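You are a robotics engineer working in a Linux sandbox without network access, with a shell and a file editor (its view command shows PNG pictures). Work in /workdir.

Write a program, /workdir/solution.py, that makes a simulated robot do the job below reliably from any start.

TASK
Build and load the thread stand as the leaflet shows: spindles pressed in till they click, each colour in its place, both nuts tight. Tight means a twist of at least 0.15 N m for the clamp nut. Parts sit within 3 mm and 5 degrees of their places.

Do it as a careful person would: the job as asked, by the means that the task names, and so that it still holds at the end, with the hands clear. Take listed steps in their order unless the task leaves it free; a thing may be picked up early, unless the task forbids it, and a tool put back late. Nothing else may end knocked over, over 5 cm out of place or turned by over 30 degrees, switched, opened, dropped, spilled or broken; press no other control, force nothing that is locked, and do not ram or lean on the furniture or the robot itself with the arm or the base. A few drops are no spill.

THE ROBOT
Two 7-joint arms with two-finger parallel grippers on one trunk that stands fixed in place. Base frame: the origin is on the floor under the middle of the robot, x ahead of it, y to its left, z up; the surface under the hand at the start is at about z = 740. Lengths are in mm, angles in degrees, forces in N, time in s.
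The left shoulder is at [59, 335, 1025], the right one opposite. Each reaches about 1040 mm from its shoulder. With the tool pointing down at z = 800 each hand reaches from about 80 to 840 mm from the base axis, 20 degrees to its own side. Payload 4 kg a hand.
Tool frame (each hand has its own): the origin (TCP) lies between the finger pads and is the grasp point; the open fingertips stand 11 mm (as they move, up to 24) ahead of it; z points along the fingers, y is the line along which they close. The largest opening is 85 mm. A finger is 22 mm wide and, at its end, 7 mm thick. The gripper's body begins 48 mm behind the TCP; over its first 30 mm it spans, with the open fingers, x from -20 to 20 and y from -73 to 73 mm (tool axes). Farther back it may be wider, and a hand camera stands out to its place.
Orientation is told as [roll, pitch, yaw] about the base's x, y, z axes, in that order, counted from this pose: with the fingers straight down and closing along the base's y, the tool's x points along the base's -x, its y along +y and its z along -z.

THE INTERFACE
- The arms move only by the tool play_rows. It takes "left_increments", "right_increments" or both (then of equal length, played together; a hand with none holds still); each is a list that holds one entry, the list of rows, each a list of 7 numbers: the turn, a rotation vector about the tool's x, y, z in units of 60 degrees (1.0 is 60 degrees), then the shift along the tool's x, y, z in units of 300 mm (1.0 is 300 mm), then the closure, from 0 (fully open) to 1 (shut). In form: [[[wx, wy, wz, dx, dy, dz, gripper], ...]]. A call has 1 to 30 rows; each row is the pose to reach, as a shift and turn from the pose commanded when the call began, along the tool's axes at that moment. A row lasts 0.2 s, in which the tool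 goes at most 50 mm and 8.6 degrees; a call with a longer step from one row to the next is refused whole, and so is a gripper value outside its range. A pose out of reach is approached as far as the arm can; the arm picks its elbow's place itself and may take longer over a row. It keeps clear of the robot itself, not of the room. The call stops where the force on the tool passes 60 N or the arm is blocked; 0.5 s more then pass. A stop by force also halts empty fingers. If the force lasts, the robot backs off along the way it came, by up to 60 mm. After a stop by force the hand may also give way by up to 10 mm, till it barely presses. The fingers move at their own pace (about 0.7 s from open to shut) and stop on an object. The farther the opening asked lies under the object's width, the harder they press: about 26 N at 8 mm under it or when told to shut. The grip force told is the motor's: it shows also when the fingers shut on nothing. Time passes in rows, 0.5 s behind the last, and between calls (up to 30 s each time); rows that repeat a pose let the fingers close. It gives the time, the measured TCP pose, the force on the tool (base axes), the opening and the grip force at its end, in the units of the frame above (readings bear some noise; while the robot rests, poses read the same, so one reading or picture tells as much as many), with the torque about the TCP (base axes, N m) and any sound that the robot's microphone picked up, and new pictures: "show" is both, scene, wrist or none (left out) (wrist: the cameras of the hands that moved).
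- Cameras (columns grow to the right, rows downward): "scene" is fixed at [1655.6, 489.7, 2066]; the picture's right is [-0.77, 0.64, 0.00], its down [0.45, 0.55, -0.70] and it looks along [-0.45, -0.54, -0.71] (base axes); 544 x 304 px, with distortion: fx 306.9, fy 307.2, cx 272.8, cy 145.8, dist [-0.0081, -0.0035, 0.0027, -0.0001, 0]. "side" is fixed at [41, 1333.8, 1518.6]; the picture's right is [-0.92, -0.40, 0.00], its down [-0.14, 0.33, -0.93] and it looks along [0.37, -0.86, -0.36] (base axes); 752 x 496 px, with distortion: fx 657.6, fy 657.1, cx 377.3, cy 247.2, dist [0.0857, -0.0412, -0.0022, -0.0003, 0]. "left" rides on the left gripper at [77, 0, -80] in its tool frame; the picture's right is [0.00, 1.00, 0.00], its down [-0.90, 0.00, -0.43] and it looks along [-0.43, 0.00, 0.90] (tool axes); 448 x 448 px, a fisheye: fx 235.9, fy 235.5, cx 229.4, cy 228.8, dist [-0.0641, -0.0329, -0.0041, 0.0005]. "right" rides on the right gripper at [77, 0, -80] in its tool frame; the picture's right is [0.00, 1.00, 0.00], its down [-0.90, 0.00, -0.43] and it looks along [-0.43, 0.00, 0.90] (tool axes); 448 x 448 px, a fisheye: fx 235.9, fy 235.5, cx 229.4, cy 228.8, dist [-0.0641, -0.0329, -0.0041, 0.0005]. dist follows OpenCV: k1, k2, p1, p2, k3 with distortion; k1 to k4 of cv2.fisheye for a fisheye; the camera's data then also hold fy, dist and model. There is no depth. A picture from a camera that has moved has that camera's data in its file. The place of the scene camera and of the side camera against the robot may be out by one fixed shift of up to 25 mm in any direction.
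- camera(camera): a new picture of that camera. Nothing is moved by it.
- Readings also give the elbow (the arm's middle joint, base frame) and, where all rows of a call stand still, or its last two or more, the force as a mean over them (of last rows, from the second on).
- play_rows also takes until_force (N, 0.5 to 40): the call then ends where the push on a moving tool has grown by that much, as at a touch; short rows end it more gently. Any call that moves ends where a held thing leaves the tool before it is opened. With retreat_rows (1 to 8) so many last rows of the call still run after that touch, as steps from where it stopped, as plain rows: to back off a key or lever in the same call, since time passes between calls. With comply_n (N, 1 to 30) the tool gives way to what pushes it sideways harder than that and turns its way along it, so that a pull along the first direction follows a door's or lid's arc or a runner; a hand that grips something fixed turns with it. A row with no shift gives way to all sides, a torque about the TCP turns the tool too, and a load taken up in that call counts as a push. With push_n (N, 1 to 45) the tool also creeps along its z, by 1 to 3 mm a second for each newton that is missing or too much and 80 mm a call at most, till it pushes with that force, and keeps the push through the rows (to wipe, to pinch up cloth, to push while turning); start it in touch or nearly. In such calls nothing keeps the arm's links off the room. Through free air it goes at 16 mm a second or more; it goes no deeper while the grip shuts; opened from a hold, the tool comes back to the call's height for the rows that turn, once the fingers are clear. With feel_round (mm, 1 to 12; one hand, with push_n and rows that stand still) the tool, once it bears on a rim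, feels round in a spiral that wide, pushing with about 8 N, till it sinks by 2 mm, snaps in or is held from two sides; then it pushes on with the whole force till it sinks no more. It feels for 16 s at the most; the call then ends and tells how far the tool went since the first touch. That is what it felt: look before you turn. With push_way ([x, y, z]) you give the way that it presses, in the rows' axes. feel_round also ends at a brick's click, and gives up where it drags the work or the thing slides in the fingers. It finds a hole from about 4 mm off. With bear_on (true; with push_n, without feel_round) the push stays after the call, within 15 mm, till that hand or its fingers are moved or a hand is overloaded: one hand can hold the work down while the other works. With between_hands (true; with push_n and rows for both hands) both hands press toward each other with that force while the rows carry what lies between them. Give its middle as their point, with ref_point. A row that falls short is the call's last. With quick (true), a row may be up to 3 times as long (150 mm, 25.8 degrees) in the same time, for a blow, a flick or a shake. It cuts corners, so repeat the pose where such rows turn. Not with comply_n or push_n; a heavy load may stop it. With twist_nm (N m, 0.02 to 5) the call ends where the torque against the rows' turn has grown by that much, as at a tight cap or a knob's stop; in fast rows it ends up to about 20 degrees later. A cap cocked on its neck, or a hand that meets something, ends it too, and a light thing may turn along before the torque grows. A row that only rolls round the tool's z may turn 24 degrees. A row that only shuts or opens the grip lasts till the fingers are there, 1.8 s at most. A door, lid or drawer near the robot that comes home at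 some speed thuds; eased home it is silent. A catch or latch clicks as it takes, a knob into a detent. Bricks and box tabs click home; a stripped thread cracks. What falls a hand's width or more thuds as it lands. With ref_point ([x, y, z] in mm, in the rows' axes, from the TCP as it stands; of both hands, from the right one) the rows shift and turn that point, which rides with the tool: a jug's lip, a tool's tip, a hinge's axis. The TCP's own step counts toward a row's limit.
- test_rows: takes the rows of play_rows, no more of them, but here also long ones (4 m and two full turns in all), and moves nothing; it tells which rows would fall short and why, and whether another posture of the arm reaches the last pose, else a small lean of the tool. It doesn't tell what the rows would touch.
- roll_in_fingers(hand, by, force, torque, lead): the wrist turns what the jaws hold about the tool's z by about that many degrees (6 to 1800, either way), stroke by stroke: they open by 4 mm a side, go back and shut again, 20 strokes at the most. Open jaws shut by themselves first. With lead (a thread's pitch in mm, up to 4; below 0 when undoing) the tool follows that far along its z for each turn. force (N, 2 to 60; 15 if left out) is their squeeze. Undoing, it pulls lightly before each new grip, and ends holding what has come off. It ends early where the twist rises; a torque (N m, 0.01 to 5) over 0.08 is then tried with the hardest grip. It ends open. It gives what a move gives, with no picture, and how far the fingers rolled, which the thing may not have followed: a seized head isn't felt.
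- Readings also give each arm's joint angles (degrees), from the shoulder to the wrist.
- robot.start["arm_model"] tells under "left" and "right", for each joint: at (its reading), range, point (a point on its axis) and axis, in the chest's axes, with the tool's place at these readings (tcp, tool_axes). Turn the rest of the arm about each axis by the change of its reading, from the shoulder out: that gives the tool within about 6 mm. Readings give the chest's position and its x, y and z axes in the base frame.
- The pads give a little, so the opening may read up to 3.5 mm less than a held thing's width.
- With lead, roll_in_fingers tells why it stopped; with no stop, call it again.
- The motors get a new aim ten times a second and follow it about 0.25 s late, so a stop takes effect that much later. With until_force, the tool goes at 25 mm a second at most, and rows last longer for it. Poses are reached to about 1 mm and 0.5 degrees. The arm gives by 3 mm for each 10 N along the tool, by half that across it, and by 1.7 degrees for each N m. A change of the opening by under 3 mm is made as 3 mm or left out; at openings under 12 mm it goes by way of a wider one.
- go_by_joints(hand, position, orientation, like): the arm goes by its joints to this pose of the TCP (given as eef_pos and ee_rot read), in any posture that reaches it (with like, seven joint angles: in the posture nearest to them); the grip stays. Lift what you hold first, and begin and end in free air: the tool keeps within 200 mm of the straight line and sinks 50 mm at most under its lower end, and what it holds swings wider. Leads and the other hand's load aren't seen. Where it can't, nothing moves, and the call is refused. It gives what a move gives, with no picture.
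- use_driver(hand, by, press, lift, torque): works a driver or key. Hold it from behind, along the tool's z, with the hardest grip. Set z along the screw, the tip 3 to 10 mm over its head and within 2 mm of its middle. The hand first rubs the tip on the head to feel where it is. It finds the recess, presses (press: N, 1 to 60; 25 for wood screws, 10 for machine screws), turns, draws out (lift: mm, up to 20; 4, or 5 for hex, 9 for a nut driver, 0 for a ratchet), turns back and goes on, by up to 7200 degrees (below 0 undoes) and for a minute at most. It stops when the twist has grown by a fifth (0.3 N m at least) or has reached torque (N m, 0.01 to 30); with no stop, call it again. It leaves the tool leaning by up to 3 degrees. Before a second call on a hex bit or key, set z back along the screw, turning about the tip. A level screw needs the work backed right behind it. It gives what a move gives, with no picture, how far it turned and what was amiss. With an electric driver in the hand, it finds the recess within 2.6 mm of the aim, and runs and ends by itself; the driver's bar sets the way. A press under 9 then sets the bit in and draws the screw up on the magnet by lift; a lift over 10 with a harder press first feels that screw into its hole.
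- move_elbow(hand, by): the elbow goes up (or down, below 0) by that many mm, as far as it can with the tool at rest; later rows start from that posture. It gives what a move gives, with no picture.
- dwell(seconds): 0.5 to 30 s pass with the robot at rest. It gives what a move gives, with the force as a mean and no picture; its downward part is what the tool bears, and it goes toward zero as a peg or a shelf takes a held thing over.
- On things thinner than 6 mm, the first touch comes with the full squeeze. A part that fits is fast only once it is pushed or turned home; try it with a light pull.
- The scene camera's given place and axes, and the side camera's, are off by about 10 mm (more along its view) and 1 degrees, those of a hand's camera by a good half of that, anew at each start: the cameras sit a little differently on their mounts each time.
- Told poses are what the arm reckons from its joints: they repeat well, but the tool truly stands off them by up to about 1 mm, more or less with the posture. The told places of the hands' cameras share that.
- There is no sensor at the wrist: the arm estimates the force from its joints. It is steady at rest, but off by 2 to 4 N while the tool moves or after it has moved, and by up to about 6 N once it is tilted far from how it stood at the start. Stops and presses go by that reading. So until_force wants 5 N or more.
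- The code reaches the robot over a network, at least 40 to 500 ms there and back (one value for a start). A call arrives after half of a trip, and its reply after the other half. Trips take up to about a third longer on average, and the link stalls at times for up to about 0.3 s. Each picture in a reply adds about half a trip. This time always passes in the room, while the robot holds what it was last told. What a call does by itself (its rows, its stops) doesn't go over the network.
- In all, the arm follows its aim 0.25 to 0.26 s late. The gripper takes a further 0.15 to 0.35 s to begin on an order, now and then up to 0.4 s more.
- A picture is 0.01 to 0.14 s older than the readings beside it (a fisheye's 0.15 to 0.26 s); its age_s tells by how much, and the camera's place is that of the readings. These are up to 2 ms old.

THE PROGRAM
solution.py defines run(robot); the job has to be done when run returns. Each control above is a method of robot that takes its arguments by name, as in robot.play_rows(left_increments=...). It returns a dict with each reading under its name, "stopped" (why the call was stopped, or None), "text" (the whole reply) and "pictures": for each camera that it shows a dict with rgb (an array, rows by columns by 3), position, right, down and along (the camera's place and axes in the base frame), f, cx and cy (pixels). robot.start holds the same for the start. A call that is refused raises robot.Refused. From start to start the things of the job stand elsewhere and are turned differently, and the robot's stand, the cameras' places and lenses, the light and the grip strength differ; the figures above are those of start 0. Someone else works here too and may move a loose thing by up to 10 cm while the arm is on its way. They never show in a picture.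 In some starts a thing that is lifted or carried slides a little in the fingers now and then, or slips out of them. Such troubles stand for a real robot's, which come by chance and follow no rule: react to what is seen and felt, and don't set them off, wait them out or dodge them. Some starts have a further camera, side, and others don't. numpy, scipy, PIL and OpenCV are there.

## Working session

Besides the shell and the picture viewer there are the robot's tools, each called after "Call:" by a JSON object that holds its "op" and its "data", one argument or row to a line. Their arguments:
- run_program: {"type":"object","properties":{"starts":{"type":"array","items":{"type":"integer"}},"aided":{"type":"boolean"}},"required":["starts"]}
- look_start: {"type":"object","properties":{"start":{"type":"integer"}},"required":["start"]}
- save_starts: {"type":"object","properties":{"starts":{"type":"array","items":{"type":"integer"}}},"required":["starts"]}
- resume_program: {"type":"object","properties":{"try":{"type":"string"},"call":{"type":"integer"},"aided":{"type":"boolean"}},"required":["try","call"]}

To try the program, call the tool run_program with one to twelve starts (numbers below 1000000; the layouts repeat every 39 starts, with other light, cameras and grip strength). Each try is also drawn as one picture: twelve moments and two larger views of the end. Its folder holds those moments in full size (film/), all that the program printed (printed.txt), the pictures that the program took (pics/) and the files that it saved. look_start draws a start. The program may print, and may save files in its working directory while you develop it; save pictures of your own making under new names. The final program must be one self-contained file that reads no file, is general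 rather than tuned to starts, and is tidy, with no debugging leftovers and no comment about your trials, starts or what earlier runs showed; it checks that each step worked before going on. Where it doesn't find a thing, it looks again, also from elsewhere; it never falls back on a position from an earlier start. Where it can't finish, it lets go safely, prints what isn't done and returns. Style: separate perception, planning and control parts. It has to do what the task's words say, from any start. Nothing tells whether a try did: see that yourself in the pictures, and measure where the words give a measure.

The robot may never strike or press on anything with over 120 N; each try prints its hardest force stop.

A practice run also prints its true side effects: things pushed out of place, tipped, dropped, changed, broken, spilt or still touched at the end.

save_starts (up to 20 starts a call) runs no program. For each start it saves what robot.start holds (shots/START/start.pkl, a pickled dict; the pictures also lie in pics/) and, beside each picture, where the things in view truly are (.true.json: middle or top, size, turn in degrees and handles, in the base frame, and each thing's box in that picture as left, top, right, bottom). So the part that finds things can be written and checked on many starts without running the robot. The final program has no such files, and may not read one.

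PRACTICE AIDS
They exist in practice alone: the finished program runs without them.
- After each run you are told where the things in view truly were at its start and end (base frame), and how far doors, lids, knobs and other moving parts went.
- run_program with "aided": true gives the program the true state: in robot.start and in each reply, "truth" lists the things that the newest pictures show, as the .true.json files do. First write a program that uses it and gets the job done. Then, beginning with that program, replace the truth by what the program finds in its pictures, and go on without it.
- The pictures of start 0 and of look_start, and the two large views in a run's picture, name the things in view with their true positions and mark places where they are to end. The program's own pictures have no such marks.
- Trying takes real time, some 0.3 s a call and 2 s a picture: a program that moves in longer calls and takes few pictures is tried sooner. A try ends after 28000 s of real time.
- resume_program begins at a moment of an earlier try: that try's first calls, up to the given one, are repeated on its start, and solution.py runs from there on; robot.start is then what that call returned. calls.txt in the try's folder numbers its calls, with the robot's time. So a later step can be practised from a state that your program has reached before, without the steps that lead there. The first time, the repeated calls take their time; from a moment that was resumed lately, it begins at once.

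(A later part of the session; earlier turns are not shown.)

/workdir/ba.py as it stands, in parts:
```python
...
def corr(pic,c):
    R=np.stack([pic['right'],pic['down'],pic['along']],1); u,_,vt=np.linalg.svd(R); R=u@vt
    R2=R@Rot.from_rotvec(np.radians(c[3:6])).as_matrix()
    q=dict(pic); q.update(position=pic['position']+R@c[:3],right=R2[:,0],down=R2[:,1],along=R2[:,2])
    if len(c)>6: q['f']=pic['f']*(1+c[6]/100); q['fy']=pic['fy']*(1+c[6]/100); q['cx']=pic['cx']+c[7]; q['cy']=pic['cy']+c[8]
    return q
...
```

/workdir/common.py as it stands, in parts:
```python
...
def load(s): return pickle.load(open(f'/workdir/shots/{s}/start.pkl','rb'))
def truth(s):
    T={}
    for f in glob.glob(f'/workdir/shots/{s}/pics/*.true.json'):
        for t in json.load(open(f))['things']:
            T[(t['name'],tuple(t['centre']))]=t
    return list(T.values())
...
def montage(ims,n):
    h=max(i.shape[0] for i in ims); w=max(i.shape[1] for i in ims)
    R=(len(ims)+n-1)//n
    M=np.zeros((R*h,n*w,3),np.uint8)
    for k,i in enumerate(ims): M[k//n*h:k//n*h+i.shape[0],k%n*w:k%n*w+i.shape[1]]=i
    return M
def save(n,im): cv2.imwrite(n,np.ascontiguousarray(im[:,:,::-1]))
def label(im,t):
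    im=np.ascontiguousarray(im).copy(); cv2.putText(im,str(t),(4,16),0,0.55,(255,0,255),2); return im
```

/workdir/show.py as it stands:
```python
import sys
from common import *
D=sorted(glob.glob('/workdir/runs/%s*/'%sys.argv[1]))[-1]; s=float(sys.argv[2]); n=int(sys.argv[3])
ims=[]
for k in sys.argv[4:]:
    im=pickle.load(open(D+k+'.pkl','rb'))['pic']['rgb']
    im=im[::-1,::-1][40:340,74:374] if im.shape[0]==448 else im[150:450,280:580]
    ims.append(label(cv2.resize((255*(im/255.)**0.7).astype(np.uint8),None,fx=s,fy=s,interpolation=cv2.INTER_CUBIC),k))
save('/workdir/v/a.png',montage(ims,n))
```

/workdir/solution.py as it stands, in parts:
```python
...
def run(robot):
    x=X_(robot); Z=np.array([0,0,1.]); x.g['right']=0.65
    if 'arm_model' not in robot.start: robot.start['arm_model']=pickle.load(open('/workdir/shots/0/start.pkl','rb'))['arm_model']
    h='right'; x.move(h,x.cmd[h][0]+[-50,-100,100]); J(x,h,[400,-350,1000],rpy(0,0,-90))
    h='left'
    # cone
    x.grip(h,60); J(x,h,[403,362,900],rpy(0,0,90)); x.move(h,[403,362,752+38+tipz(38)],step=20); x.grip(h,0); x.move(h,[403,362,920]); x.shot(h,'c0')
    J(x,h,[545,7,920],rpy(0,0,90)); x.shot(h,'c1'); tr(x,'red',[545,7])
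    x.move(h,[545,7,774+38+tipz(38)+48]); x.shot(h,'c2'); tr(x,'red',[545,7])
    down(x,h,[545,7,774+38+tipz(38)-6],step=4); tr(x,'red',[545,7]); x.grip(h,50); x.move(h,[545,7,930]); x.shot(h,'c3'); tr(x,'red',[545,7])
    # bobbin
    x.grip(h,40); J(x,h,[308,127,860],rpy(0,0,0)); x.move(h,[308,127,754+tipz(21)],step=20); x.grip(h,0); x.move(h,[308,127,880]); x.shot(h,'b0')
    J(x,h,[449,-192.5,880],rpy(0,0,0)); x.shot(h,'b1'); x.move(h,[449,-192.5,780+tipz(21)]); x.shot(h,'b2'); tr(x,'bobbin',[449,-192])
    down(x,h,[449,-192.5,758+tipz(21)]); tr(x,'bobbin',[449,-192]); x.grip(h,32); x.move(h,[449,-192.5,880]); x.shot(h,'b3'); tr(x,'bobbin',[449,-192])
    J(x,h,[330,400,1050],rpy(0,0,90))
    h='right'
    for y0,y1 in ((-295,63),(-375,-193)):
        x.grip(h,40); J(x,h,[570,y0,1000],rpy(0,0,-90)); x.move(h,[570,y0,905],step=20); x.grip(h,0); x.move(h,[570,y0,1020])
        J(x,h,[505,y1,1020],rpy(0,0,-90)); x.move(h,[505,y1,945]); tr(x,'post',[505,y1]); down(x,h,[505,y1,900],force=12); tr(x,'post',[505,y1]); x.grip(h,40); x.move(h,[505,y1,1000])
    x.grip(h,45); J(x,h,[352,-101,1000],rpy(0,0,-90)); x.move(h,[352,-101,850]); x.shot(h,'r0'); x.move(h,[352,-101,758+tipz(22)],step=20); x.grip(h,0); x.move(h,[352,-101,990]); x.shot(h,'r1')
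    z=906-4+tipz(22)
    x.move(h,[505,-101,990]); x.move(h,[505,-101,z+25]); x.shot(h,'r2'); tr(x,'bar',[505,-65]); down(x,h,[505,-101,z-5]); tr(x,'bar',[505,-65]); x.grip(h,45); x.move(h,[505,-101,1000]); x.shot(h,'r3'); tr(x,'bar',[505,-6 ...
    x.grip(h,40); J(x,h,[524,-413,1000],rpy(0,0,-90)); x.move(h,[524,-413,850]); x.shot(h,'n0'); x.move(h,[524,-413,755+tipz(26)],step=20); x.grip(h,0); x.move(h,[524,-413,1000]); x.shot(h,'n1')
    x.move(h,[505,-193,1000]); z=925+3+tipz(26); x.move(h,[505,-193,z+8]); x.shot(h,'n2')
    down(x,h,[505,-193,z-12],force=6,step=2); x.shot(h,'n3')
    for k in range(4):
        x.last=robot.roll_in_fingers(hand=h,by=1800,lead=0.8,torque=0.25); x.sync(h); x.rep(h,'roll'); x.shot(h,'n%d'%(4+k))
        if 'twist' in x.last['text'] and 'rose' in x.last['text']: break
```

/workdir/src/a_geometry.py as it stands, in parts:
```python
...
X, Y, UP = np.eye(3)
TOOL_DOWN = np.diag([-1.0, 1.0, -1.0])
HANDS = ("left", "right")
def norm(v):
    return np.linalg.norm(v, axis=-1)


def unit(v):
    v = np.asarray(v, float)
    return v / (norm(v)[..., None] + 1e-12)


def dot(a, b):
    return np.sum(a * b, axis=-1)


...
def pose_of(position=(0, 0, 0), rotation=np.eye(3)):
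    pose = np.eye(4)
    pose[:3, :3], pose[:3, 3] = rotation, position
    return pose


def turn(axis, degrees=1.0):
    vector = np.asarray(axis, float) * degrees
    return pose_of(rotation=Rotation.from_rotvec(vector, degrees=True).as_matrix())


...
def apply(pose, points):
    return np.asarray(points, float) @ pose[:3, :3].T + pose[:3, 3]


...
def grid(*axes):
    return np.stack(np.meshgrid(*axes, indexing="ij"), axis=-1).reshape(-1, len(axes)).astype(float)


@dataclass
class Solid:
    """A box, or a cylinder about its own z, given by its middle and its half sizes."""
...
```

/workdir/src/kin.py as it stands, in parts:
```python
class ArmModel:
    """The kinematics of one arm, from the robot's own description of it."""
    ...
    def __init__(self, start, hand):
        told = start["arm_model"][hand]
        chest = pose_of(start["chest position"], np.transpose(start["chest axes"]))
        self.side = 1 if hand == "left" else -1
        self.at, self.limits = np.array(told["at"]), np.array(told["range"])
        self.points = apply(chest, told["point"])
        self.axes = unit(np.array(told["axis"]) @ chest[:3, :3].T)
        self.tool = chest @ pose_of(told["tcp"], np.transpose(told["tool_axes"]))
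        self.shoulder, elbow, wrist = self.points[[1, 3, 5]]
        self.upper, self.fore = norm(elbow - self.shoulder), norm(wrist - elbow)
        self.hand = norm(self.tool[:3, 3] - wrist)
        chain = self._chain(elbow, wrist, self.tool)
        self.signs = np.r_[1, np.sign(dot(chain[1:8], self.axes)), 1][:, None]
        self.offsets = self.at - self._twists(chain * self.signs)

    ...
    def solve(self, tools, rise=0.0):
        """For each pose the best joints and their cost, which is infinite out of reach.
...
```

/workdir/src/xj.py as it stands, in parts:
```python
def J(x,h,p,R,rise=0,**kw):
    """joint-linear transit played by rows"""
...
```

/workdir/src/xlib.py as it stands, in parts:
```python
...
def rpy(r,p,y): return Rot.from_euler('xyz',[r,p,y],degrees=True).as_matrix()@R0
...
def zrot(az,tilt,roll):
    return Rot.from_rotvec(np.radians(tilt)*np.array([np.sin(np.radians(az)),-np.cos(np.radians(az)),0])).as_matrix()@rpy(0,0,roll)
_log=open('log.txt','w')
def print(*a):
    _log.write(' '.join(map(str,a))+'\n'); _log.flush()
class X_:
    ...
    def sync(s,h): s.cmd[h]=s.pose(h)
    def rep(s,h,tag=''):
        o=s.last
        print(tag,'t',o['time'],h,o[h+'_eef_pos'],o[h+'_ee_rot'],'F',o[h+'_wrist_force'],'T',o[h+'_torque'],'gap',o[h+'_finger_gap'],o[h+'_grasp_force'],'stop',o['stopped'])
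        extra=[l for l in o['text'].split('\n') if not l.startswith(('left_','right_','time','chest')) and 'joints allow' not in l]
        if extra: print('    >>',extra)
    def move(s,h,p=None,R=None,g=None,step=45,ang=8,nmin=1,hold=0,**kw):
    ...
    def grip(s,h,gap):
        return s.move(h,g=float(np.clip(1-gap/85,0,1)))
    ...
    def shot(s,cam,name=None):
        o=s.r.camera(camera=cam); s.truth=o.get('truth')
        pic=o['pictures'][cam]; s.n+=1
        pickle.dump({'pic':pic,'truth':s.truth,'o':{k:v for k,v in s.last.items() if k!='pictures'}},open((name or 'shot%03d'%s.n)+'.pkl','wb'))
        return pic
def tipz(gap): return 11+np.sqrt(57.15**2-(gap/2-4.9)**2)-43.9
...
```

```bash
cd /workdir; tail -32 runs/011*/calls.txt | head -14; python3 show.py 011 1.3 4 c0 c1 c2 c3 b0 b1 b2 b3 r0 r1 r2 r3 n0 n2
```

```text
83 159.0 s play_rows
84 160.9 s play_rows
85 162.4 s play_rows
86 162.5 s camera
87 163.9 s play_rows
88 164.6 s play_rows
89 164.7 s camera
90 167.2 s play_rows
91 169.0 s play_rows
92 170.1 s play_rows
93 170.2 s camera
94 171.4 s play_rows
95 173.8 s play_rows
96 175.1 s play_rows
```

View /workdir/v/a.png

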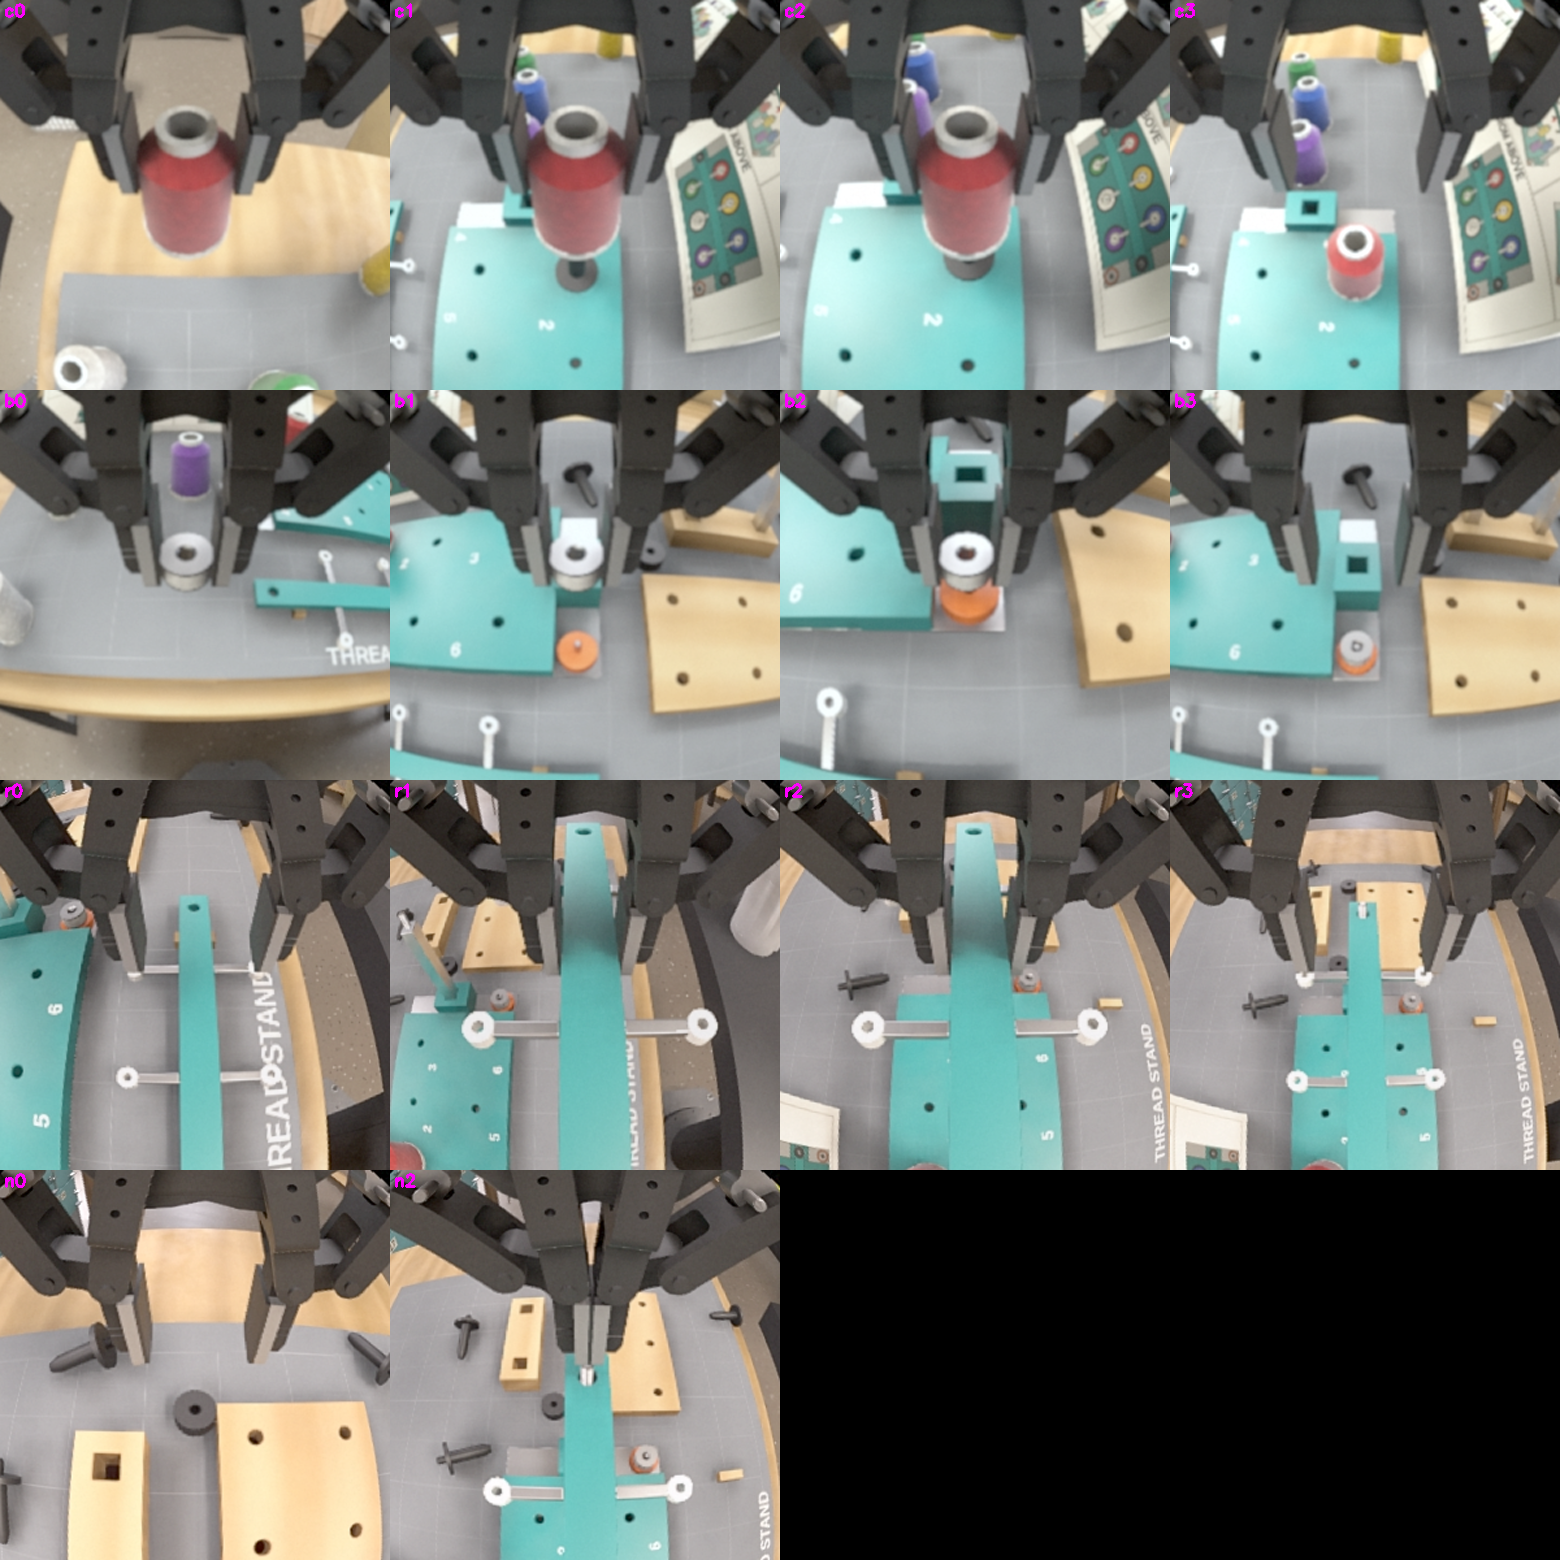

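```bash
cd /workdir; cat > src/e7.py <<'EOF'
def down(x,h,p,force=8,step=3,**kw):
    return x.move(h,p,step=step,until_force=force,**kw)
def run(robot):
    x=X_(robot); Z=np.array([0,0,1.]); x.g['right']=0.53; x.g['left']=0
    if 'arm_model' not in robot.start: robot.start['arm_model']=pickle.load(open('/workdir/shots/0/start.pkl','rb'))['arm_model']
    h='right'
    J(x,h,[524,-413,1000],rpy(0,0,0)); x.move(h,[524,-413,850]); x.shot(h,'n0'); print([t for t in x.truth if 'nut' in t['name']]); x.move(h,[524,-413,754+tipz(26)],step=20); x.grip(h,0); x.move(h,[524,-413,1050]); x.shot(h,'n1')
    J(x,h,[450,-60,1080],zrot(90,60,-180)); x.grip('left',85)
    J(x,'left',[450,150,1080],zrot(-90,60,180)); x.shot('left','u0'); J(x,'left',[400,350,1080],rpy(0,0,90))
    J(x,h,[505,-193,1020],rpy(0,0,-90)); z=925+2+tipz(26); x.move(h,[505,-193,z+8]); x.shot(h,'n2'); print([t for t in x.truth if 'nut' in t['name']])
    down(x,h,[505,-193,z-12],force=6,step=2); x.shot(h,'n3'); print([t for t in x.truth if 'nut' in t['name']])
    for k in range(3):
        x.last=robot.roll_in_fingers(hand=h,by=1800,lead=0.8,torque=0.25); x.sync(h); x.rep(h,'roll'); x.shot(h,'n%d'%(4+k)); print([t for t in x.truth if 'nut' in t['name']])
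        if x.last['stopped']: break
EOF
cat src/a_geometry.py src/kin.py src/xlib.py src/xj.py src/e7.py > solution.py
python3 - <<'EOF'
import pickle
exec(open('/workdir/src/a_geometry.py').read()+open('/workdir/src/kin.py').read()+open('/workdir/src/xlib.py').read().replace("open('log.txt','w')","__import__('sys').stdout"))
S=pickle.load(open('/workdir/shots/0/start.pkl','rb'))
for h,p,az in (('right',[450,-60,1080],90),('left',[450,150,1080],-90)):
  for roll in (0,90,180,-90):
    R=zrot(az,60,roll); q,c=ArmModel(S,h).solve(pose_of(p,R)[None]); print(h,roll,R[:,2].round(2),R[:,0].round(2),c,q.round())
EOF
```

```text
right 0 [ 0.    0.87 -0.5 ] [-1.  0. -0.] [0.] [[ -25.   24.  -34.  106.  -56.   60. -154.]]
right 90 [ 0.    0.87 -0.5 ] [-0.   -0.5  -0.87] [0.] [[-25.  24. -34. 106. -56.  60. -64.]]
right 180 [ 0.    0.87 -0.5 ] [ 1. -0. -0.] [0.] [[-25.  24. -34. 106. -56.  60.  26.]]
right -90 [ 0.    0.87 -0.5 ] [-0.    0.5   0.87] [0.] [[-25.  24. -34. 106. -56.  60. 116.]]
left 0 [ 0.   -0.87 -0.5 ] [-1. -0. -0.] [0.] [[ -37.   24.  -34.  105.  -50.   70. -150.]]
left 90 [ 0.   -0.87 -0.5 ] [-0.   -0.5   0.87] [0.] [[-37.  24. -34. 105. -50.  70. 120.]]
left 180 [ 0.   -0.87 -0.5 ] [ 1. -0.  0.] [0.] [[-37.  24. -34. 105. -50.  70.  30.]]
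left -90 [ 0.   -0.87 -0.5 ] [-0.    0.5  -0.87] [0.] [[-37.  24. -34. 105. -50.  70. -60.]]
```

```bash
cd /workdir; sed -i 's/zrot(90,60,-180)/zrot(90,60,-90)/; s/\[450,150,1080\],zrot(-90,60,180))/[450,120,1050],zrot(-90,60,-90)); x.move("left",[450,15,1050])/' src/e7.py; sed -i "s/x.shot('left','u0');/x.shot('left','u0'); x.move('left',[450,150,1050]);/" src/e7.py; cat src/a_geometry.py src/kin.py src/xlib.py src/xj.py src/e7.py > solution.py
```

```text
(no output)
```

Call:
{"op": "resume_program", "data": {
  "try": "011_start0",
  "call": 94,
  "aided": true
}}

```text
start 0: the program ran to its end; ended at 393 s after 27 calls; force stops 0; side effects: none; picture: runs/012_start0/film.png
truly, at the start (base frame, mm): red mini cone middle [403.0, 362.0, 786.0], turned -179.0 degrees; yellow mini cone middle [591.0, 358.0, 786.0], turned 175.0 degrees; blue mini cone middle [491.0, 198.0, 786.0], turned 175.0 degrees; green mini cone middle [473.0, 259.0, 786.0], turned 80.0 degrees; white mini cone middle [333.0, 278.0, 786.0], turned -94.0 degrees; purple mini cone middle [492.0, 126.0, 786.0], turned -38.0 degrees; square post middle [570.0, -295.0, 836.0], turned -90.0 degrees; square post middle [570.0, -375.0, 836.0], turned -90.0 degrees; thread guide bar middle [352.0, -65.0, 766.0], turned -90.0 degrees; spare bobbin middle [308.0, 127.0, 758.0], turned 171.0 degrees; cone spindle middle [649.0, -348.0, 764.0], turned 177.0 degrees; cone spindle middle [345.0, -250.0, 764.0], turned -154.0 degrees; cone spindle middle [599.0, -458.0, 764.0], turned 101.0 degrees; cone spindle middle [624.0, -197.0, 764.0], turned -68.0 degrees; cone spindle middle [375.0, -459.0, 764.0], turned 28.0 degrees; cone spindle middle [296.0, -393.0, 758.0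], turned 98.0 degrees
truly, at the end (base frame, mm): red mini cone middle [545.0, 7.0, 808.0], turned -178.0 degrees; yellow mini cone middle [591.0, 358.0, 786.0], turned 175.0 degrees; blue mini cone middle [491.0, 198.0, 786.0], turned 175.0 degrees; green mini cone middle [473.0, 259.0, 786.0], turned 80.0 degrees; white mini cone middle [333.0, 278.0, 786.0], turned -94.0 degrees; purple mini cone middle [492.0, 126.0, 786.0], turned -38.0 degrees; square post middle [505.0, 63.0, 840.0], turned -90.0 degrees; square post middle [505.0, -193.0, 840.0], turned -90.0 degrees; thread guide bar middle [505.0, -64.0, 910.0], turned -90.0 degrees; spare bobbin middle [447.0, -193.0, 770.0], turned 178.0 degrees; cone spindle middle [649.0, -348.0, 764.0], turned 177.0 degrees; cone spindle middle [545.0, 7.0, 789.0], turned 148.0 degrees; cone spindle middle [599.0, -458.0, 764.0], turned 101.0 degrees; cone spindle middle [624.0, -197.0, 764.0], turned -68.0 degrees; cone spindle middle [375.0, -459.0, 764.0], turned 28.0 degrees; cone spindle middle [296.0, -393.0, 758.0], turned 98.0 degrees
```

```bash
cd /workdir; cat runs/012*/log.txt | cut -c1-420; python3 show.py 012 1.6 3 n1 u0 n2 n3 n4
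```

```text
   J cost [0.5970155] dq 194.0 low 955 spare 9 drift [-15.  -2. -23.  -1.  10.  -1.  -9.] n 36
transit t 179.8 right [523.4, -413.5, 1000.1] [0.1, -0.2, -0.2] F [-0.5, 1.3, -0.9] T [-0.12, 0.02, -0.04] gap 40.5 0.1 stop None
     dt 8.4 err [ 0.1 -0.2  0.3  0.3 -0.3 -0.2  0.1]
move t 181.1 right [522.7, -413.0, 849.3] [0.1, 0.0, 0.0] F [1.1, 0.5, 0.0] T [0.07, -0.04, 0.06] gap 40.1 0.0 stop None
[]
move t 182.6 right [522.7, -413.2, 777.3] [0.1, -0.1, 0.0] F [-0.1, -0.8, -2.8] T [0.12, 0.03, -0.05] gap 40.1 0.1 stop None
move t 184.1 right [522.4, -413.1, 777.2] [0.1, -0.1, 0.0] F [0.0, -0.6, -2.5] T [0.08, 0.06, -0.03] gap 24.8 25.7 stop None
move t 186.2 right [523.0, -412.8, 1050.3] [0.1, -0.1, -0.1] F [-0.6, 0.0, -1.3] T [0.23, -0.21, -0.07] gap 24.8 25.7 stop None
   J cost [0.] dq 280.0 low 1017 spare 18 drift [-16.  10. -28.  -1.  16. -12. -13.] n 37
transit t 195.0 right [450.2, -59.6, 1079.7] [-0.7, 60.1, -90.9] F [-1.3, 1.7, -1.3] T [0.49, -0.34, -0.32] gap 24.8 25.9 stop None
     dt 8.8 err [-0.9  1.2 -2.1  0.   1.8 -1.2 -2. ]
move t 196.5 left [331.5, 400.9, 1048.7] [0.0, 0.1, 90.0] F [-0.6, 0.0, -1.2] T [-0.02, -0.1, -0.02] gap 85.3 0.0 stop None
   J cost [0.] dq 143.0 low 1037 spare 37 drift [ -8.   3. -12.  -0.   5.  -5.  -4.] n 25
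transit t 202.2 left [450.4, 120.4, 1050.1] [-0.2, -60.0, -89.7] F [-4.2, 0.7, 0.5] T [-0.39, -0.37, 0.24] gap 85.3 0.1 stop None
     dt 5.7 err [ 0.3 -0.2  0.5  0.1 -0.4  0.2  0.2]
move t 203.3 left [450.2, 14.5, 1049.4] [-0.4, -60.0, -89.7] F [-2.8, 0.0, 1.1] T [-0.24, -0.22, 0.23] gap 85.3 0.1 stop None
move t 204.6 left [449.5, 150.1, 1050.1] [-0.1, -60.1, -89.8] F [-2.3, 0.4, 1.0] T [-0.22, -0.39, -0.03] gap 85.3 0.1 stop None
   J cost [0.] dq 140.0 low 1046 spare 34 drift [ -5.   6. -12.  -0.   7.   2.  -8.] n 24
transit t 210.0 left [400.0, 350.5, 1080.7] [0.0, 0.2, 90.1] F [-0.6, 1.0, -3.3] T [0.07, -0.29, -0.17] gap 85.3 0.1 stop None
     dt 5.4 err [-0.3  0.4 -0.6 -0.2  0.3  0.3 -0.4]
   J cost [0.] dq 51.0 low 999 spare 41 drift [-2.  1. -4. -0.  2.  0. -2.] n 8
transit t 212.5 right [504.9, -192.4, 1019.5] [0.0, -0.1, -90.1] F [0.0, 0.7, -1.4] T [0.07, 0.16, 0.03] gap 24.8 25.7 stop None
     dt 2.5 err [-0.   0.1 -0.3  0.1  0.3 -0.  -0.3]
move t 213.4 right [504.7, -193.1, 959.1] [0.1, 0.0, -90.0] F [-0.1, 0.8, -0.2] T [0.01, -0.09, -0.08] gap 24.8 25.9 stop None
[]
move t 216.1 right [505.1, -192.4, 945.3] [0.1, 0.0, -90.1] F [0.3, -0.2, 0.0] T [0.21, -0.15, 0.11] gap 24.8 25.6 stop stopped in row 10 (right hand): the force on the tool changed by as much as was asked; the commanded pose now lies on the row's line, as far along as the tool got
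    >> ["stopped in row 10 (right hand): the force on the tool changed by as much as was asked; the commanded pose now lies on the row's line, as far along as the tool got"]
[]
roll t 281.7 right [506.5, -191.9, 942.1] [0.8, 0.1, -9.9] F [0.1, 0.7, -1.3] T [-0.11, -0.05, -0.03] gap 38.1 0.1 stop None
    >> ['fingers rolled: 1000.0', 'strokes: 6']
[]
roll t 340.8 right [504.6, -193.4, 941.5] [-0.2, -0.1, -9.9] F [-0.4, 0.3, -2.1] T [0.01, -0.16, -0.09] gap 38.1 0.1 stop None
    >> ['fingers rolled: 720.0', 'strokes: 5']
[]
roll t 392.7 right [505.8, -192.6, 940.1] [0.9, 0.0, 128.0] F [-0.6, 0.4, -0.9] T [-0.03, -0.15, -0.09] gap 38.1 0.0 stop the twist at the wrist rose to the torque asked for
    >> ['fingers rolled: 451.0', 'strokes: 5', 'stopped: the twist at the wrist rose to the torque asked for']
[]
```

View /workdir/v/a.png

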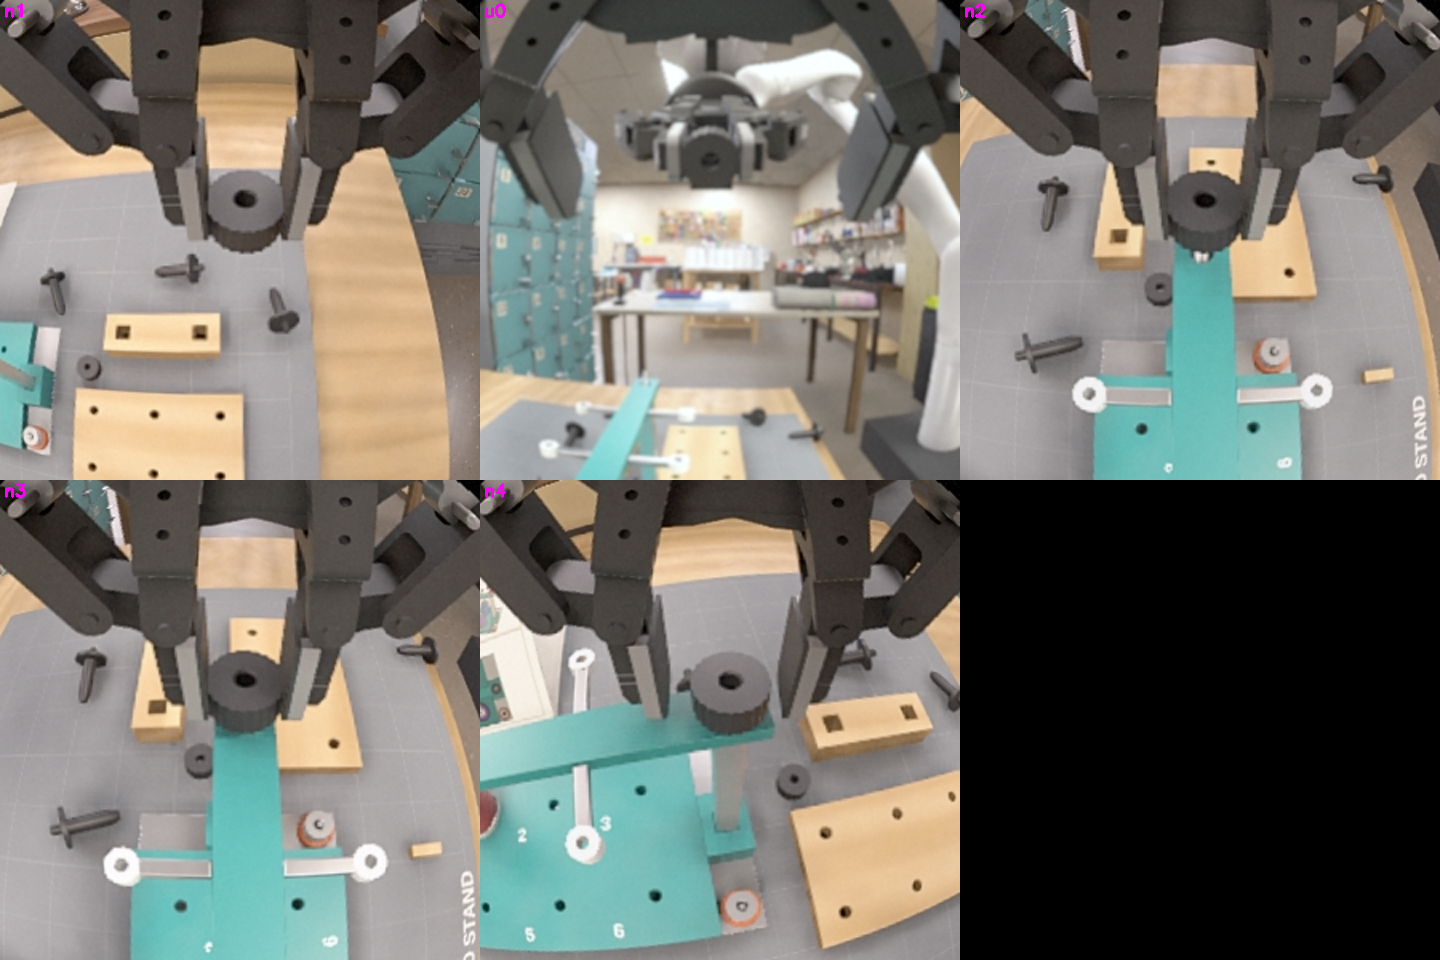

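```bash
cd /workdir; python3 - <<'EOF'
import pickle
from common import *
exec(open('/workdir/src/a_geometry.py').read()+open('/workdir/src/kin.py').read())
S=load(0); print(S['arm_model']['right']['range'], S.keys())
off={}
for s in range(39):
    S=load(s); T=truth(s)
    bar=[t for t in T if 'bar' in t['name']]; post=[t for t in T if 'post' in t['name']]
    o=np.array(bar[0]['centre'])-[352,-65,766] if bar else None
    off[s]=o; C=np.array([505,-65,770])+o
    out=[]
    for dy in (128,-128):
        for h in HANDS:
            A=ArmModel(S,h); w=C+[0,dy,175+20+309.5]; d=norm(w-A.shoulder); out.append(round(A.upper+A.fore-d))
    print(s,o,bar[0]['yaw'],out,[round(v) for v in S['left_eef_pos']],[round(v) for v in S['right_eef_pos']],[round(v) for v in S['left_ee_rot']],[round(v) for v in S['right_ee_rot']],list(S['pictures']),S['chest position'])
pickle.dump(off,open('off.pkl','wb'))
EOF
```

```text
[[-175.0, 175.0], [-126.0, 126.0], [-175.0, 175.0], [2.0, 145.0], [-175.0, 175.0], [-117.0, 117.0], [-175.0, 175.0]] dict_keys(['stopped', 'text', 'time', 'left_eef_pos', 'left_ee_rot', 'left_wrist_force', 'left_torque', 'left_finger_gap', 'left_grasp_force', 'left_joint angles', 'left_elbow', 'right_eef_pos', 'right_ee_rot', 'right_wrist_force', 'right_torque', 'right_finger_gap', 'right_grasp_force', 'right_joint angles', 'right_elbow', 'chest position', 'chest axes', 'pictures', 'arm_model'])
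0 [0. 0. 0.] -90.0 [156, 87, 0, 203] [509, 190, 1004] [473, -270, 1077] [0, 0, 0] [0, 0, 0] ['scene', 'right', 'left', 'side'] [0.0, 0.1, 1024.8]
1 [50.  0.  0.] -90.0 [116, 51, -32, 160] [495, 224, 1052] [468, -276, 1021] [0, 0, 0] [0, 0, 0] ['scene', 'right', 'left', 'side'] [-0.1, 0.2, 1024.8]
2 [100.   0.   0.] -90.0 [76, 14, -64, 117] [429, 168, 1075] [471, -270, 1026] [0, 0, 0] [0, 0, 0] ['scene', 'right', 'left', 'side'] [-0.2, 0.2, 1024.9]
3 [0. 0. 0.] -90.0 [158, 91, 2, 209] [450, 96, 1070] [460, -390, 1102] [0, 0, 0] [0, 0, 0] ['scene', 'right', 'left', 'side'] [0.1, 0.1, 1024.7]
4 [100. 100.   0.] -90.0 [110, -46, -2, 87] [490, 236, 1042] [491, -233, 1044] [0, 0, 0] [0, 0, 0] ['scene', 'right', 'left', 'side'] [-0.1, 0.2, 1024.7]
5 [  0. -50.   0.] -90.0 [133, 120, -35, 219] [539, 72, 1056] [538, -370, 1006] [0, 0, 0] [0, 0, 0] ['scene', 'right', 'left', 'side'] [-0.0, -0.0, 1024.7]
6 [ 0. 50.  0.] -90.0 [176, 55, 34, 189] [470, 273, 1042] [503, -205, 1026] [0, 0, 0] [0, 0, 0] ['scene', 'right', 'left', 'side'] [0.0, 0.0, 1024.8]
7 [100.  50.   0.] -90.0 [95, -15, -33, 103] [511, 183, 1036] [472, -270, 1079] [0, 0, 0] [0, 0, 0] ['scene', 'right', 'left', 'side'] [0.0, -0.0, 1024.7]
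8 [ 50. 150.   0.] -90.0 [170, -44, 67, 109] [495, 383, 1080] [443, -122, 1097] [0, 0, 0] [0, 0, 0] ['scene', 'right', 'left', 'side'] [0.1, -0.1, 1024.8]
9 [ 50. 100.   0.] -90.0 [153, -11, 34, 129] [494, 226, 1009] [422, -182, 1104] [0, 0, 0] [0, 0, 0] ['scene', 'right', 'left', 'side'] [0.0, -0.0, 1024.7]
10 [  0. 100.   0.] -90.0 [203, 23, 77, 171] [464, 283, 1054] [447, -107, 1079] [0, 0, 0] [0, 0, 0] ['scene', 'right', 'left', 'side'] [0.0, -0.1, 1024.9]
11 [-50.  50.   0.] -90.0 [218, 86, 66, 228] [519, 161, 1029] [459, -291, 1100] [0, 0, 0] [0, 0, 0] ['scene', 'right', 'left', 'side'] [0.1, -0.1, 1024.8]
12 [ 0. 50.  0.] -90.0 [177, 55, 35, 188] [492, 231, 1053] [490, -235, 995] [0, 0, 0] [0, 0, 0] ['scene', 'right', 'left', 'side'] [-0.0, -0.2, 1025.0]
13 [ 50. 150.   0.] -90.0 [172, -42, 69, 111] [451, 304, 1059] [373, -49, 1038] [0, 0, 0] [0, 0, 0] ['scene', 'right', 'left', 'side'] [0.0, -0.0, 1024.8]
14 [100. 100.   0.] -90.0 [111, -44, -2, 89] [474, 264, 1083] [442, -128, 1096] [0, 0, 0] [0, 0, 0] ['scene', 'right', 'left', 'side'] [0.1, 0.0, 1025.0]
15 [-50. 100.   0.] -90.0 [235, 52, 100, 208] [493, 323, 1033] [514, -174, 1043] [0, 0, 0] [0, 0, 0] ['scene', 'right', 'left', 'side'] [0.0, 0.1, 1024.8]
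16 [-50.   0.   0.] -90.0 [195, 123, 30, 249] [534, 101, 1000] [571, -400, 1005] [0, 0, 0] [0, 0, 0] ['scene', 'right', 'left', 'side'] [0.2, 0.0, 1024.7]
17 [50.  0.  0.] -90.0 [117, 51, -31, 161] [512, 181, 1020] [487, -242, 1011] [0, 0, 0] [0, 0, 0] ['scene', 'right', 'left', 'side'] [-0.0, -0.2, 1024.8]
18 [ 50. -50.   0.] -90.0 [97, 88, -63, 179] [376, 29, 1043] [433, -328, 1090] [0, 0, 0] [0, 0, 0] ['scene', 'right', 'left', 'side'] [-0.1, 0.0, 1024.6]
19 [  0. -50.   0.] -90.0 [133, 119, -35, 218] [449, 100, 1099] [495, -460, 1017] [0, 0, 0] [0, 0, 0] ['scene', 'right', 'left', 'side'] [0.0, 0.0, 1024.7]
20 [ 50. 100.   0.] -90.0 [159, -10, 38, 130] [460, 350, 1073] [520, -158, 1010] [0, 0, 0] [0, 0, 0] ['scene', 'right', 'left', 'side'] [0.0, 0.1, 1025.0]
21 [100.  50.   0.] -90.0 [95, -13, -32, 106] [484, 247, 1041] [522, -152, 1037] [0, 0, 0] [0, 0, 0] ['scene', 'right', 'left', 'side'] [0.0, -0.0, 1024.7]
22 [  0. -50.   0.] -90.0 [132, 116, -36, 214] [524, 145, 1007] [468, -277, 1055] [0, 0, 0] [0, 0, 0] ['scene', 'right', 'left', 'side'] [0.0, 0.0, 1025.0]
23 [150. -50.   0.] -90.0 [15, 0, -130, 80] [451, 87, 1078] [468, -277, 1020] [0, 0, 0] [0, 0, 0] ['scene', 'right', 'left', 'side'] [0.0, -0.0, 1024.7]
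24 [ 0. 50.  0.] -90.0 [178, 55, 35, 189] [513, 178, 1019] [510, -188, 1029] [0, 0, 0] [0, 0, 0] ['scene', 'right', 'left', 'side'] [-0.2, -0.1, 1024.8]
25 [50. 50.  0.] -90.0 [136, 22, 2, 148] [522, 273, 1034] [424, -179, 1100] [0, 0, 0] [0, 0, 0] ['scene', 'right', 'left', 'side'] [-0.1, 0.2, 1024.8]
26 [-50. 150.   0.] -90.0 [256, 16, 137, 185] [462, 354, 1096] [452, -83, 1052] [0, 0, 0] [0, 0, 0] ['scene', 'right', 'left', 'side'] [-0.1, 0.1, 1024.7]
27 [100.  50.   0.] -90.0 [95, -14, -32, 105] [474, 265, 1084] [434, -152, 1088] [0, 0, 0] [0, 0, 0] ['scene', 'right', 'left', 'side'] [-0.1, 0.0, 1024.8]
28 [50. 50.  0.] -90.0 [136, 21, 2, 147] [412, 205, 1083] [499, -214, 999] [0, 0, 0] [0, 0, 0] ['scene', 'right', 'left', 'side'] [-0.0, 0.1, 1024.8]
29 [100. 150.   0.] -90.0 [127, -76, 30, 69] [440, 383, 1058] [447, -109, 1084] [0, 0, 0] [0, 0, 0] ['scene', 'right', 'left', 'side'] [-0.2, 0.1, 1024.9]
30 [100. 100.   0.] -90.0 [109, -44, -3, 89] [480, 254, 1089] [441, -132, 1083] [0, 0, 0] [0, 0, 0] ['scene', 'right', 'left', 'side'] [0.0, 0.0, 1024.9]
31 [100.   0.   0.] -90.0 [76, 13, -64, 115] [429, 167, 1086] [371, -686, 1022] [0, 0, 0] [0, 0, 0] ['scene', 'right', 'left', 'side'] [-0.2, -0.1, 1024.7]
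32 [150.  50.   0.] -90.0 [51, -50, -69, 63] [488, 240, 1032] [446, -114, 1070] [0, 0, 0] [0, 0, 0] ['scene', 'right', 'left', 'side'] [-0.2, 0.1, 1024.9]
33 [100.  50.   0.] -90.0 [93, -14, -33, 105] [407, 215, 1091] [517, -168, 1017] [0, 0, 0] [0, 0, 0] ['scene', 'right', 'left', 'side'] [-0.3, -0.2, 1025.0]
34 [50.  0.  0.] -90.0 [119, 56, -29, 166] [453, 80, 1092] [476, -359, 1000] [0, 0, 0] [0, 0, 0] ['scene', 'right', 'left', 'side'] [-0.1, -0.0, 1024.9]
35 [ 50. -50.   0.] -90.0 [94, 79, -66, 171] [522, 152, 1009] [472, -270, 1049] [0, 0, 0] [0, 0, 0] ['scene', 'right', 'left', 'side'] [0.0, -0.1, 1024.8]
36 [100. -50.   0.] -90.0 [56, 40, -97, 126] [449, 96, 1039] [463, -284, 1049] [0, 0, 0] [0, 0, 0] ['scene', 'right', 'left', 'side'] [0.1, -0.1, 1024.7]
37 [100. 150.   0.] -90.0 [121, -77, 24, 68] [467, 278, 1047] [524, -145, 1017] [0, 0, 0] [0, 0, 0] ['scene', 'right', 'left', 'side'] [-0.0, 0.0, 1024.6]
38 [ 50. 150.   0.] -90.0 [165, -44, 62, 110] [465, 281, 1021] [449, -98, 1070] [0, 0, 0] [0, 0, 0] ['scene', 'right', 'left', 'side'] [0.1, -0.1, 1024.9]
```

```bash
cd /workdir; python3 - <<'EOF'
s=open('src/a_geometry.py').read()
i=s.index('@dataclass\nclass Solid')
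s=s[:i]+'''def spread(low, high, spacing):
    """Evenly spaced values from low to high, at most that far apart."""
    return np.linspace(low, high, int(np.ceil(abs(high - low) / spacing)) + 1)


def circle(count):
    angles = 2 * np.pi * np.arange(count) / count
    return np.stack([np.cos(angles), np.sin(angles), 0 * angles], axis=1)


@dataclass
class Solid:
    """A box, or a cylinder about its own z, given by its middle and its half sizes."""
    pose: np.ndarray
    half: np.ndarray
    is_round: bool = False

    def moved(self, pose):
        return Solid(pose @ self.pose, self.half, self.is_round)

    def corners(self):
        return apply(self.pose, grid((-1, 1), (-1, 1), (-1, 1)) * self.half)

    def skin(self, spacing):
        """Points all over the surface."""
        x, y, z = (spread(-half, half, spacing) for half in self.half)
        if self.is_round:
            radii = spread(0, self.half[0], spacing)
            rings = [(radii[-1], h) for h in z] + [(r, h) for r in radii[:-1] for h in z[[0, -1]]]
            points = np.vstack([r * circle(int(6.3 * r / spacing) + 1) + h * UP for r, h in rings])
        else:
            points = grid(x, y, z)
            points = points[np.isclose(np.abs(points), self.half).any(1)]
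        return apply(self.pose, points)

    def entry(self, origins, ways, grow=0.0):
        """After how many of its ways each ray meets the solid; infinite where it misses."""
        start = (origins - self.pose[:3, 3]) @ self.pose[:3, :3]
        way = ways @ self.pose[:3, :3] + 1e-7
        half = self.half + grow
        one, other = (-half - start) / way, (half - start) / way
        enter, leave = np.minimum(one, other).max(-1), np.maximum(one, other).min(-1)
        if self.is_round:
            start, way = start[..., :2], way[..., :2]
            nearest = -dot(start, way) / dot(way, way)
            room = (half[0] ** 2 - dot(start, start)) / dot(way, way) + nearest ** 2
            chord = np.sqrt(np.maximum(room, 0))
            enter, leave = np.maximum(enter, nearest - chord), np.minimum(leave, nearest + chord)
        return np.where((enter < leave) & (leave > 0), enter, np.inf)


def box(x, y, z):
    """A box between the given bounds on each axis."""
    bounds = np.array([x, y, z], float)
    return Solid(pose_of(bounds.mean(1)), np.ptp(bounds, axis=1) / 2)


def cylinder(radius, z, x=0.0, y=0.0):
    return Solid(pose_of((x, y, np.mean(z))), np.array([radius, radius, np.ptp(z) / 2]), True)


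def beam(start, end, width, thickness):
    """A box from one point to another in the y-z plane, so wide along x."""
    along = unit(np.subtract(end, start))
    pose = pose_of(np.add(start, end) / 2, np.stack([X, np.cross(along, X), along], axis=1))
    return Solid(pose, np.array([width, thickness, norm(np.subtract(end, start))]) / 2)


def hidden(solids, eye, points, grow=0.0):
    """Which of the points lie behind one of the solids, seen from the eye."""
    ways, covered = points - eye, np.zeros(points.shape[:-1], bool)
    for solid in solids:
        covered |= solid.entry(eye, ways, grow) < 1
    return covered
'''
open('src/a_geometry.py','w').write(s)
EOF
cat > src/g_test.py <<'EOF'
def fingertip(gap):
    return np.sqrt(57.15 ** 2 - (gap / 2 - 4.9) ** 2) - 32.6
def finger_solids(gap):
    y, tip = gap / 2, fingertip(gap)
    one = [box((-11, 11), (y, y + 7.5), (tip - 38, tip)),
           box((-11, 11), (y + 7, y + 14), (tip - 46, tip - 17)),
           beam((0, y + 10, tip - 38), (0, y + 26, tip - 50), 24, 14),
           beam((0, y + 24, tip - 42), (0, 67, -86), 28, 14),
           beam((0, y + 8, tip - 36), (0, 13, -88), 39, 13)]
    return one + [solid.moved(turn(UP, 180)) for solid in one]
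BODY=[box((-20, 20), (-73, 73), (-98, -72)), box((-38, 38), (-38, 38), (-110, -74)), cylinder(43, (-250, -105)),
      box((66, 99), (-22, 22), (-118, -84)), box((-52, -25), (-25, 25), (-123, -87)), box((0, 86), (-48, 48), (-174, -143)), box((30, 90), (-20, 20), (-150, -105)), cylinder(65,(-370,-250))]
EOF
python3 - <<'EOF'
import pickle,os
os.chdir('/workdir')
from ba import *
exec(open('src/a_geometry.py').read()+open('src/g_test.py').read())
from scipy.spatial.transform import Rotation as Rot
def rpy(r,p,y): return Rot.from_euler('xyz',[r,p,y],degrees=True).as_matrix()@TOOL_DOWN
c=pickle.load(open('cal0.pkl','rb'))
def rays(cam):
    v,u=np.mgrid[:448,:448]; a=(u-cam['cx'])/cam['f']; b=(v-cam['cy'])/cam['fy']; td=np.hypot(a,b)+1e-9
    th=np.linspace(0,1.2,200); k=cam['dist']; t=np.interp(td,th*(1+k[0]*th**2+k[1]*th**4+k[2]*th**6+k[3]*th**8),th)
    return (np.sin(t)*a/td)[...,None]*cam['right']+(np.sin(t)*b/td)[...,None]*cam['down']+np.cos(t)[...,None]*cam['along']
ims=[]
for f,cam,h in [('004_start0/grip0','left','right'),('004_start0/grip2','left','right'),('004_start0/grip4','left','right'),('004_start0/grip5','left','right'),('004_start0/grip6','left','right'),('004_start0/cal_right00','right','right'),('011_start0/n0','right','right'),('011_start0/b0','left','left'),('009_start0/s6','right','right')]:
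    d=pickle.load(open('runs/'+f+'.pkl','rb')); o=d['o']; p=corr(d['pic'],c[cam])
    T=pose_of(o[h+'_eef_pos'],rpy(*o[h+'_ee_rot'])); R=rays(p); im=cv2.resize((255*(p['rgb']/255.)**0.6).astype(np.uint8),None,fx=2,fy=2)
    for s in finger_solids(o[h+'_finger_gap'])+(BODY if cam!=h else BODY[:2]):
        m=np.isfinite(s.moved(T).entry(p['position'],R)).astype(np.uint8)
        cs,_=cv2.findContours(cv2.resize(m,None,fx=2,fy=2),cv2.RETR_EXTERNAL,cv2.CHAIN_APPROX_NONE); cv2.drawContours(im,cs,-1,(255,0,0),1)
    ims.append(label(im[::-1,::-1][0:600,100:796],f))
save('v/a.png',montage(ims,3))
EOF
```

```text
(no output)
```

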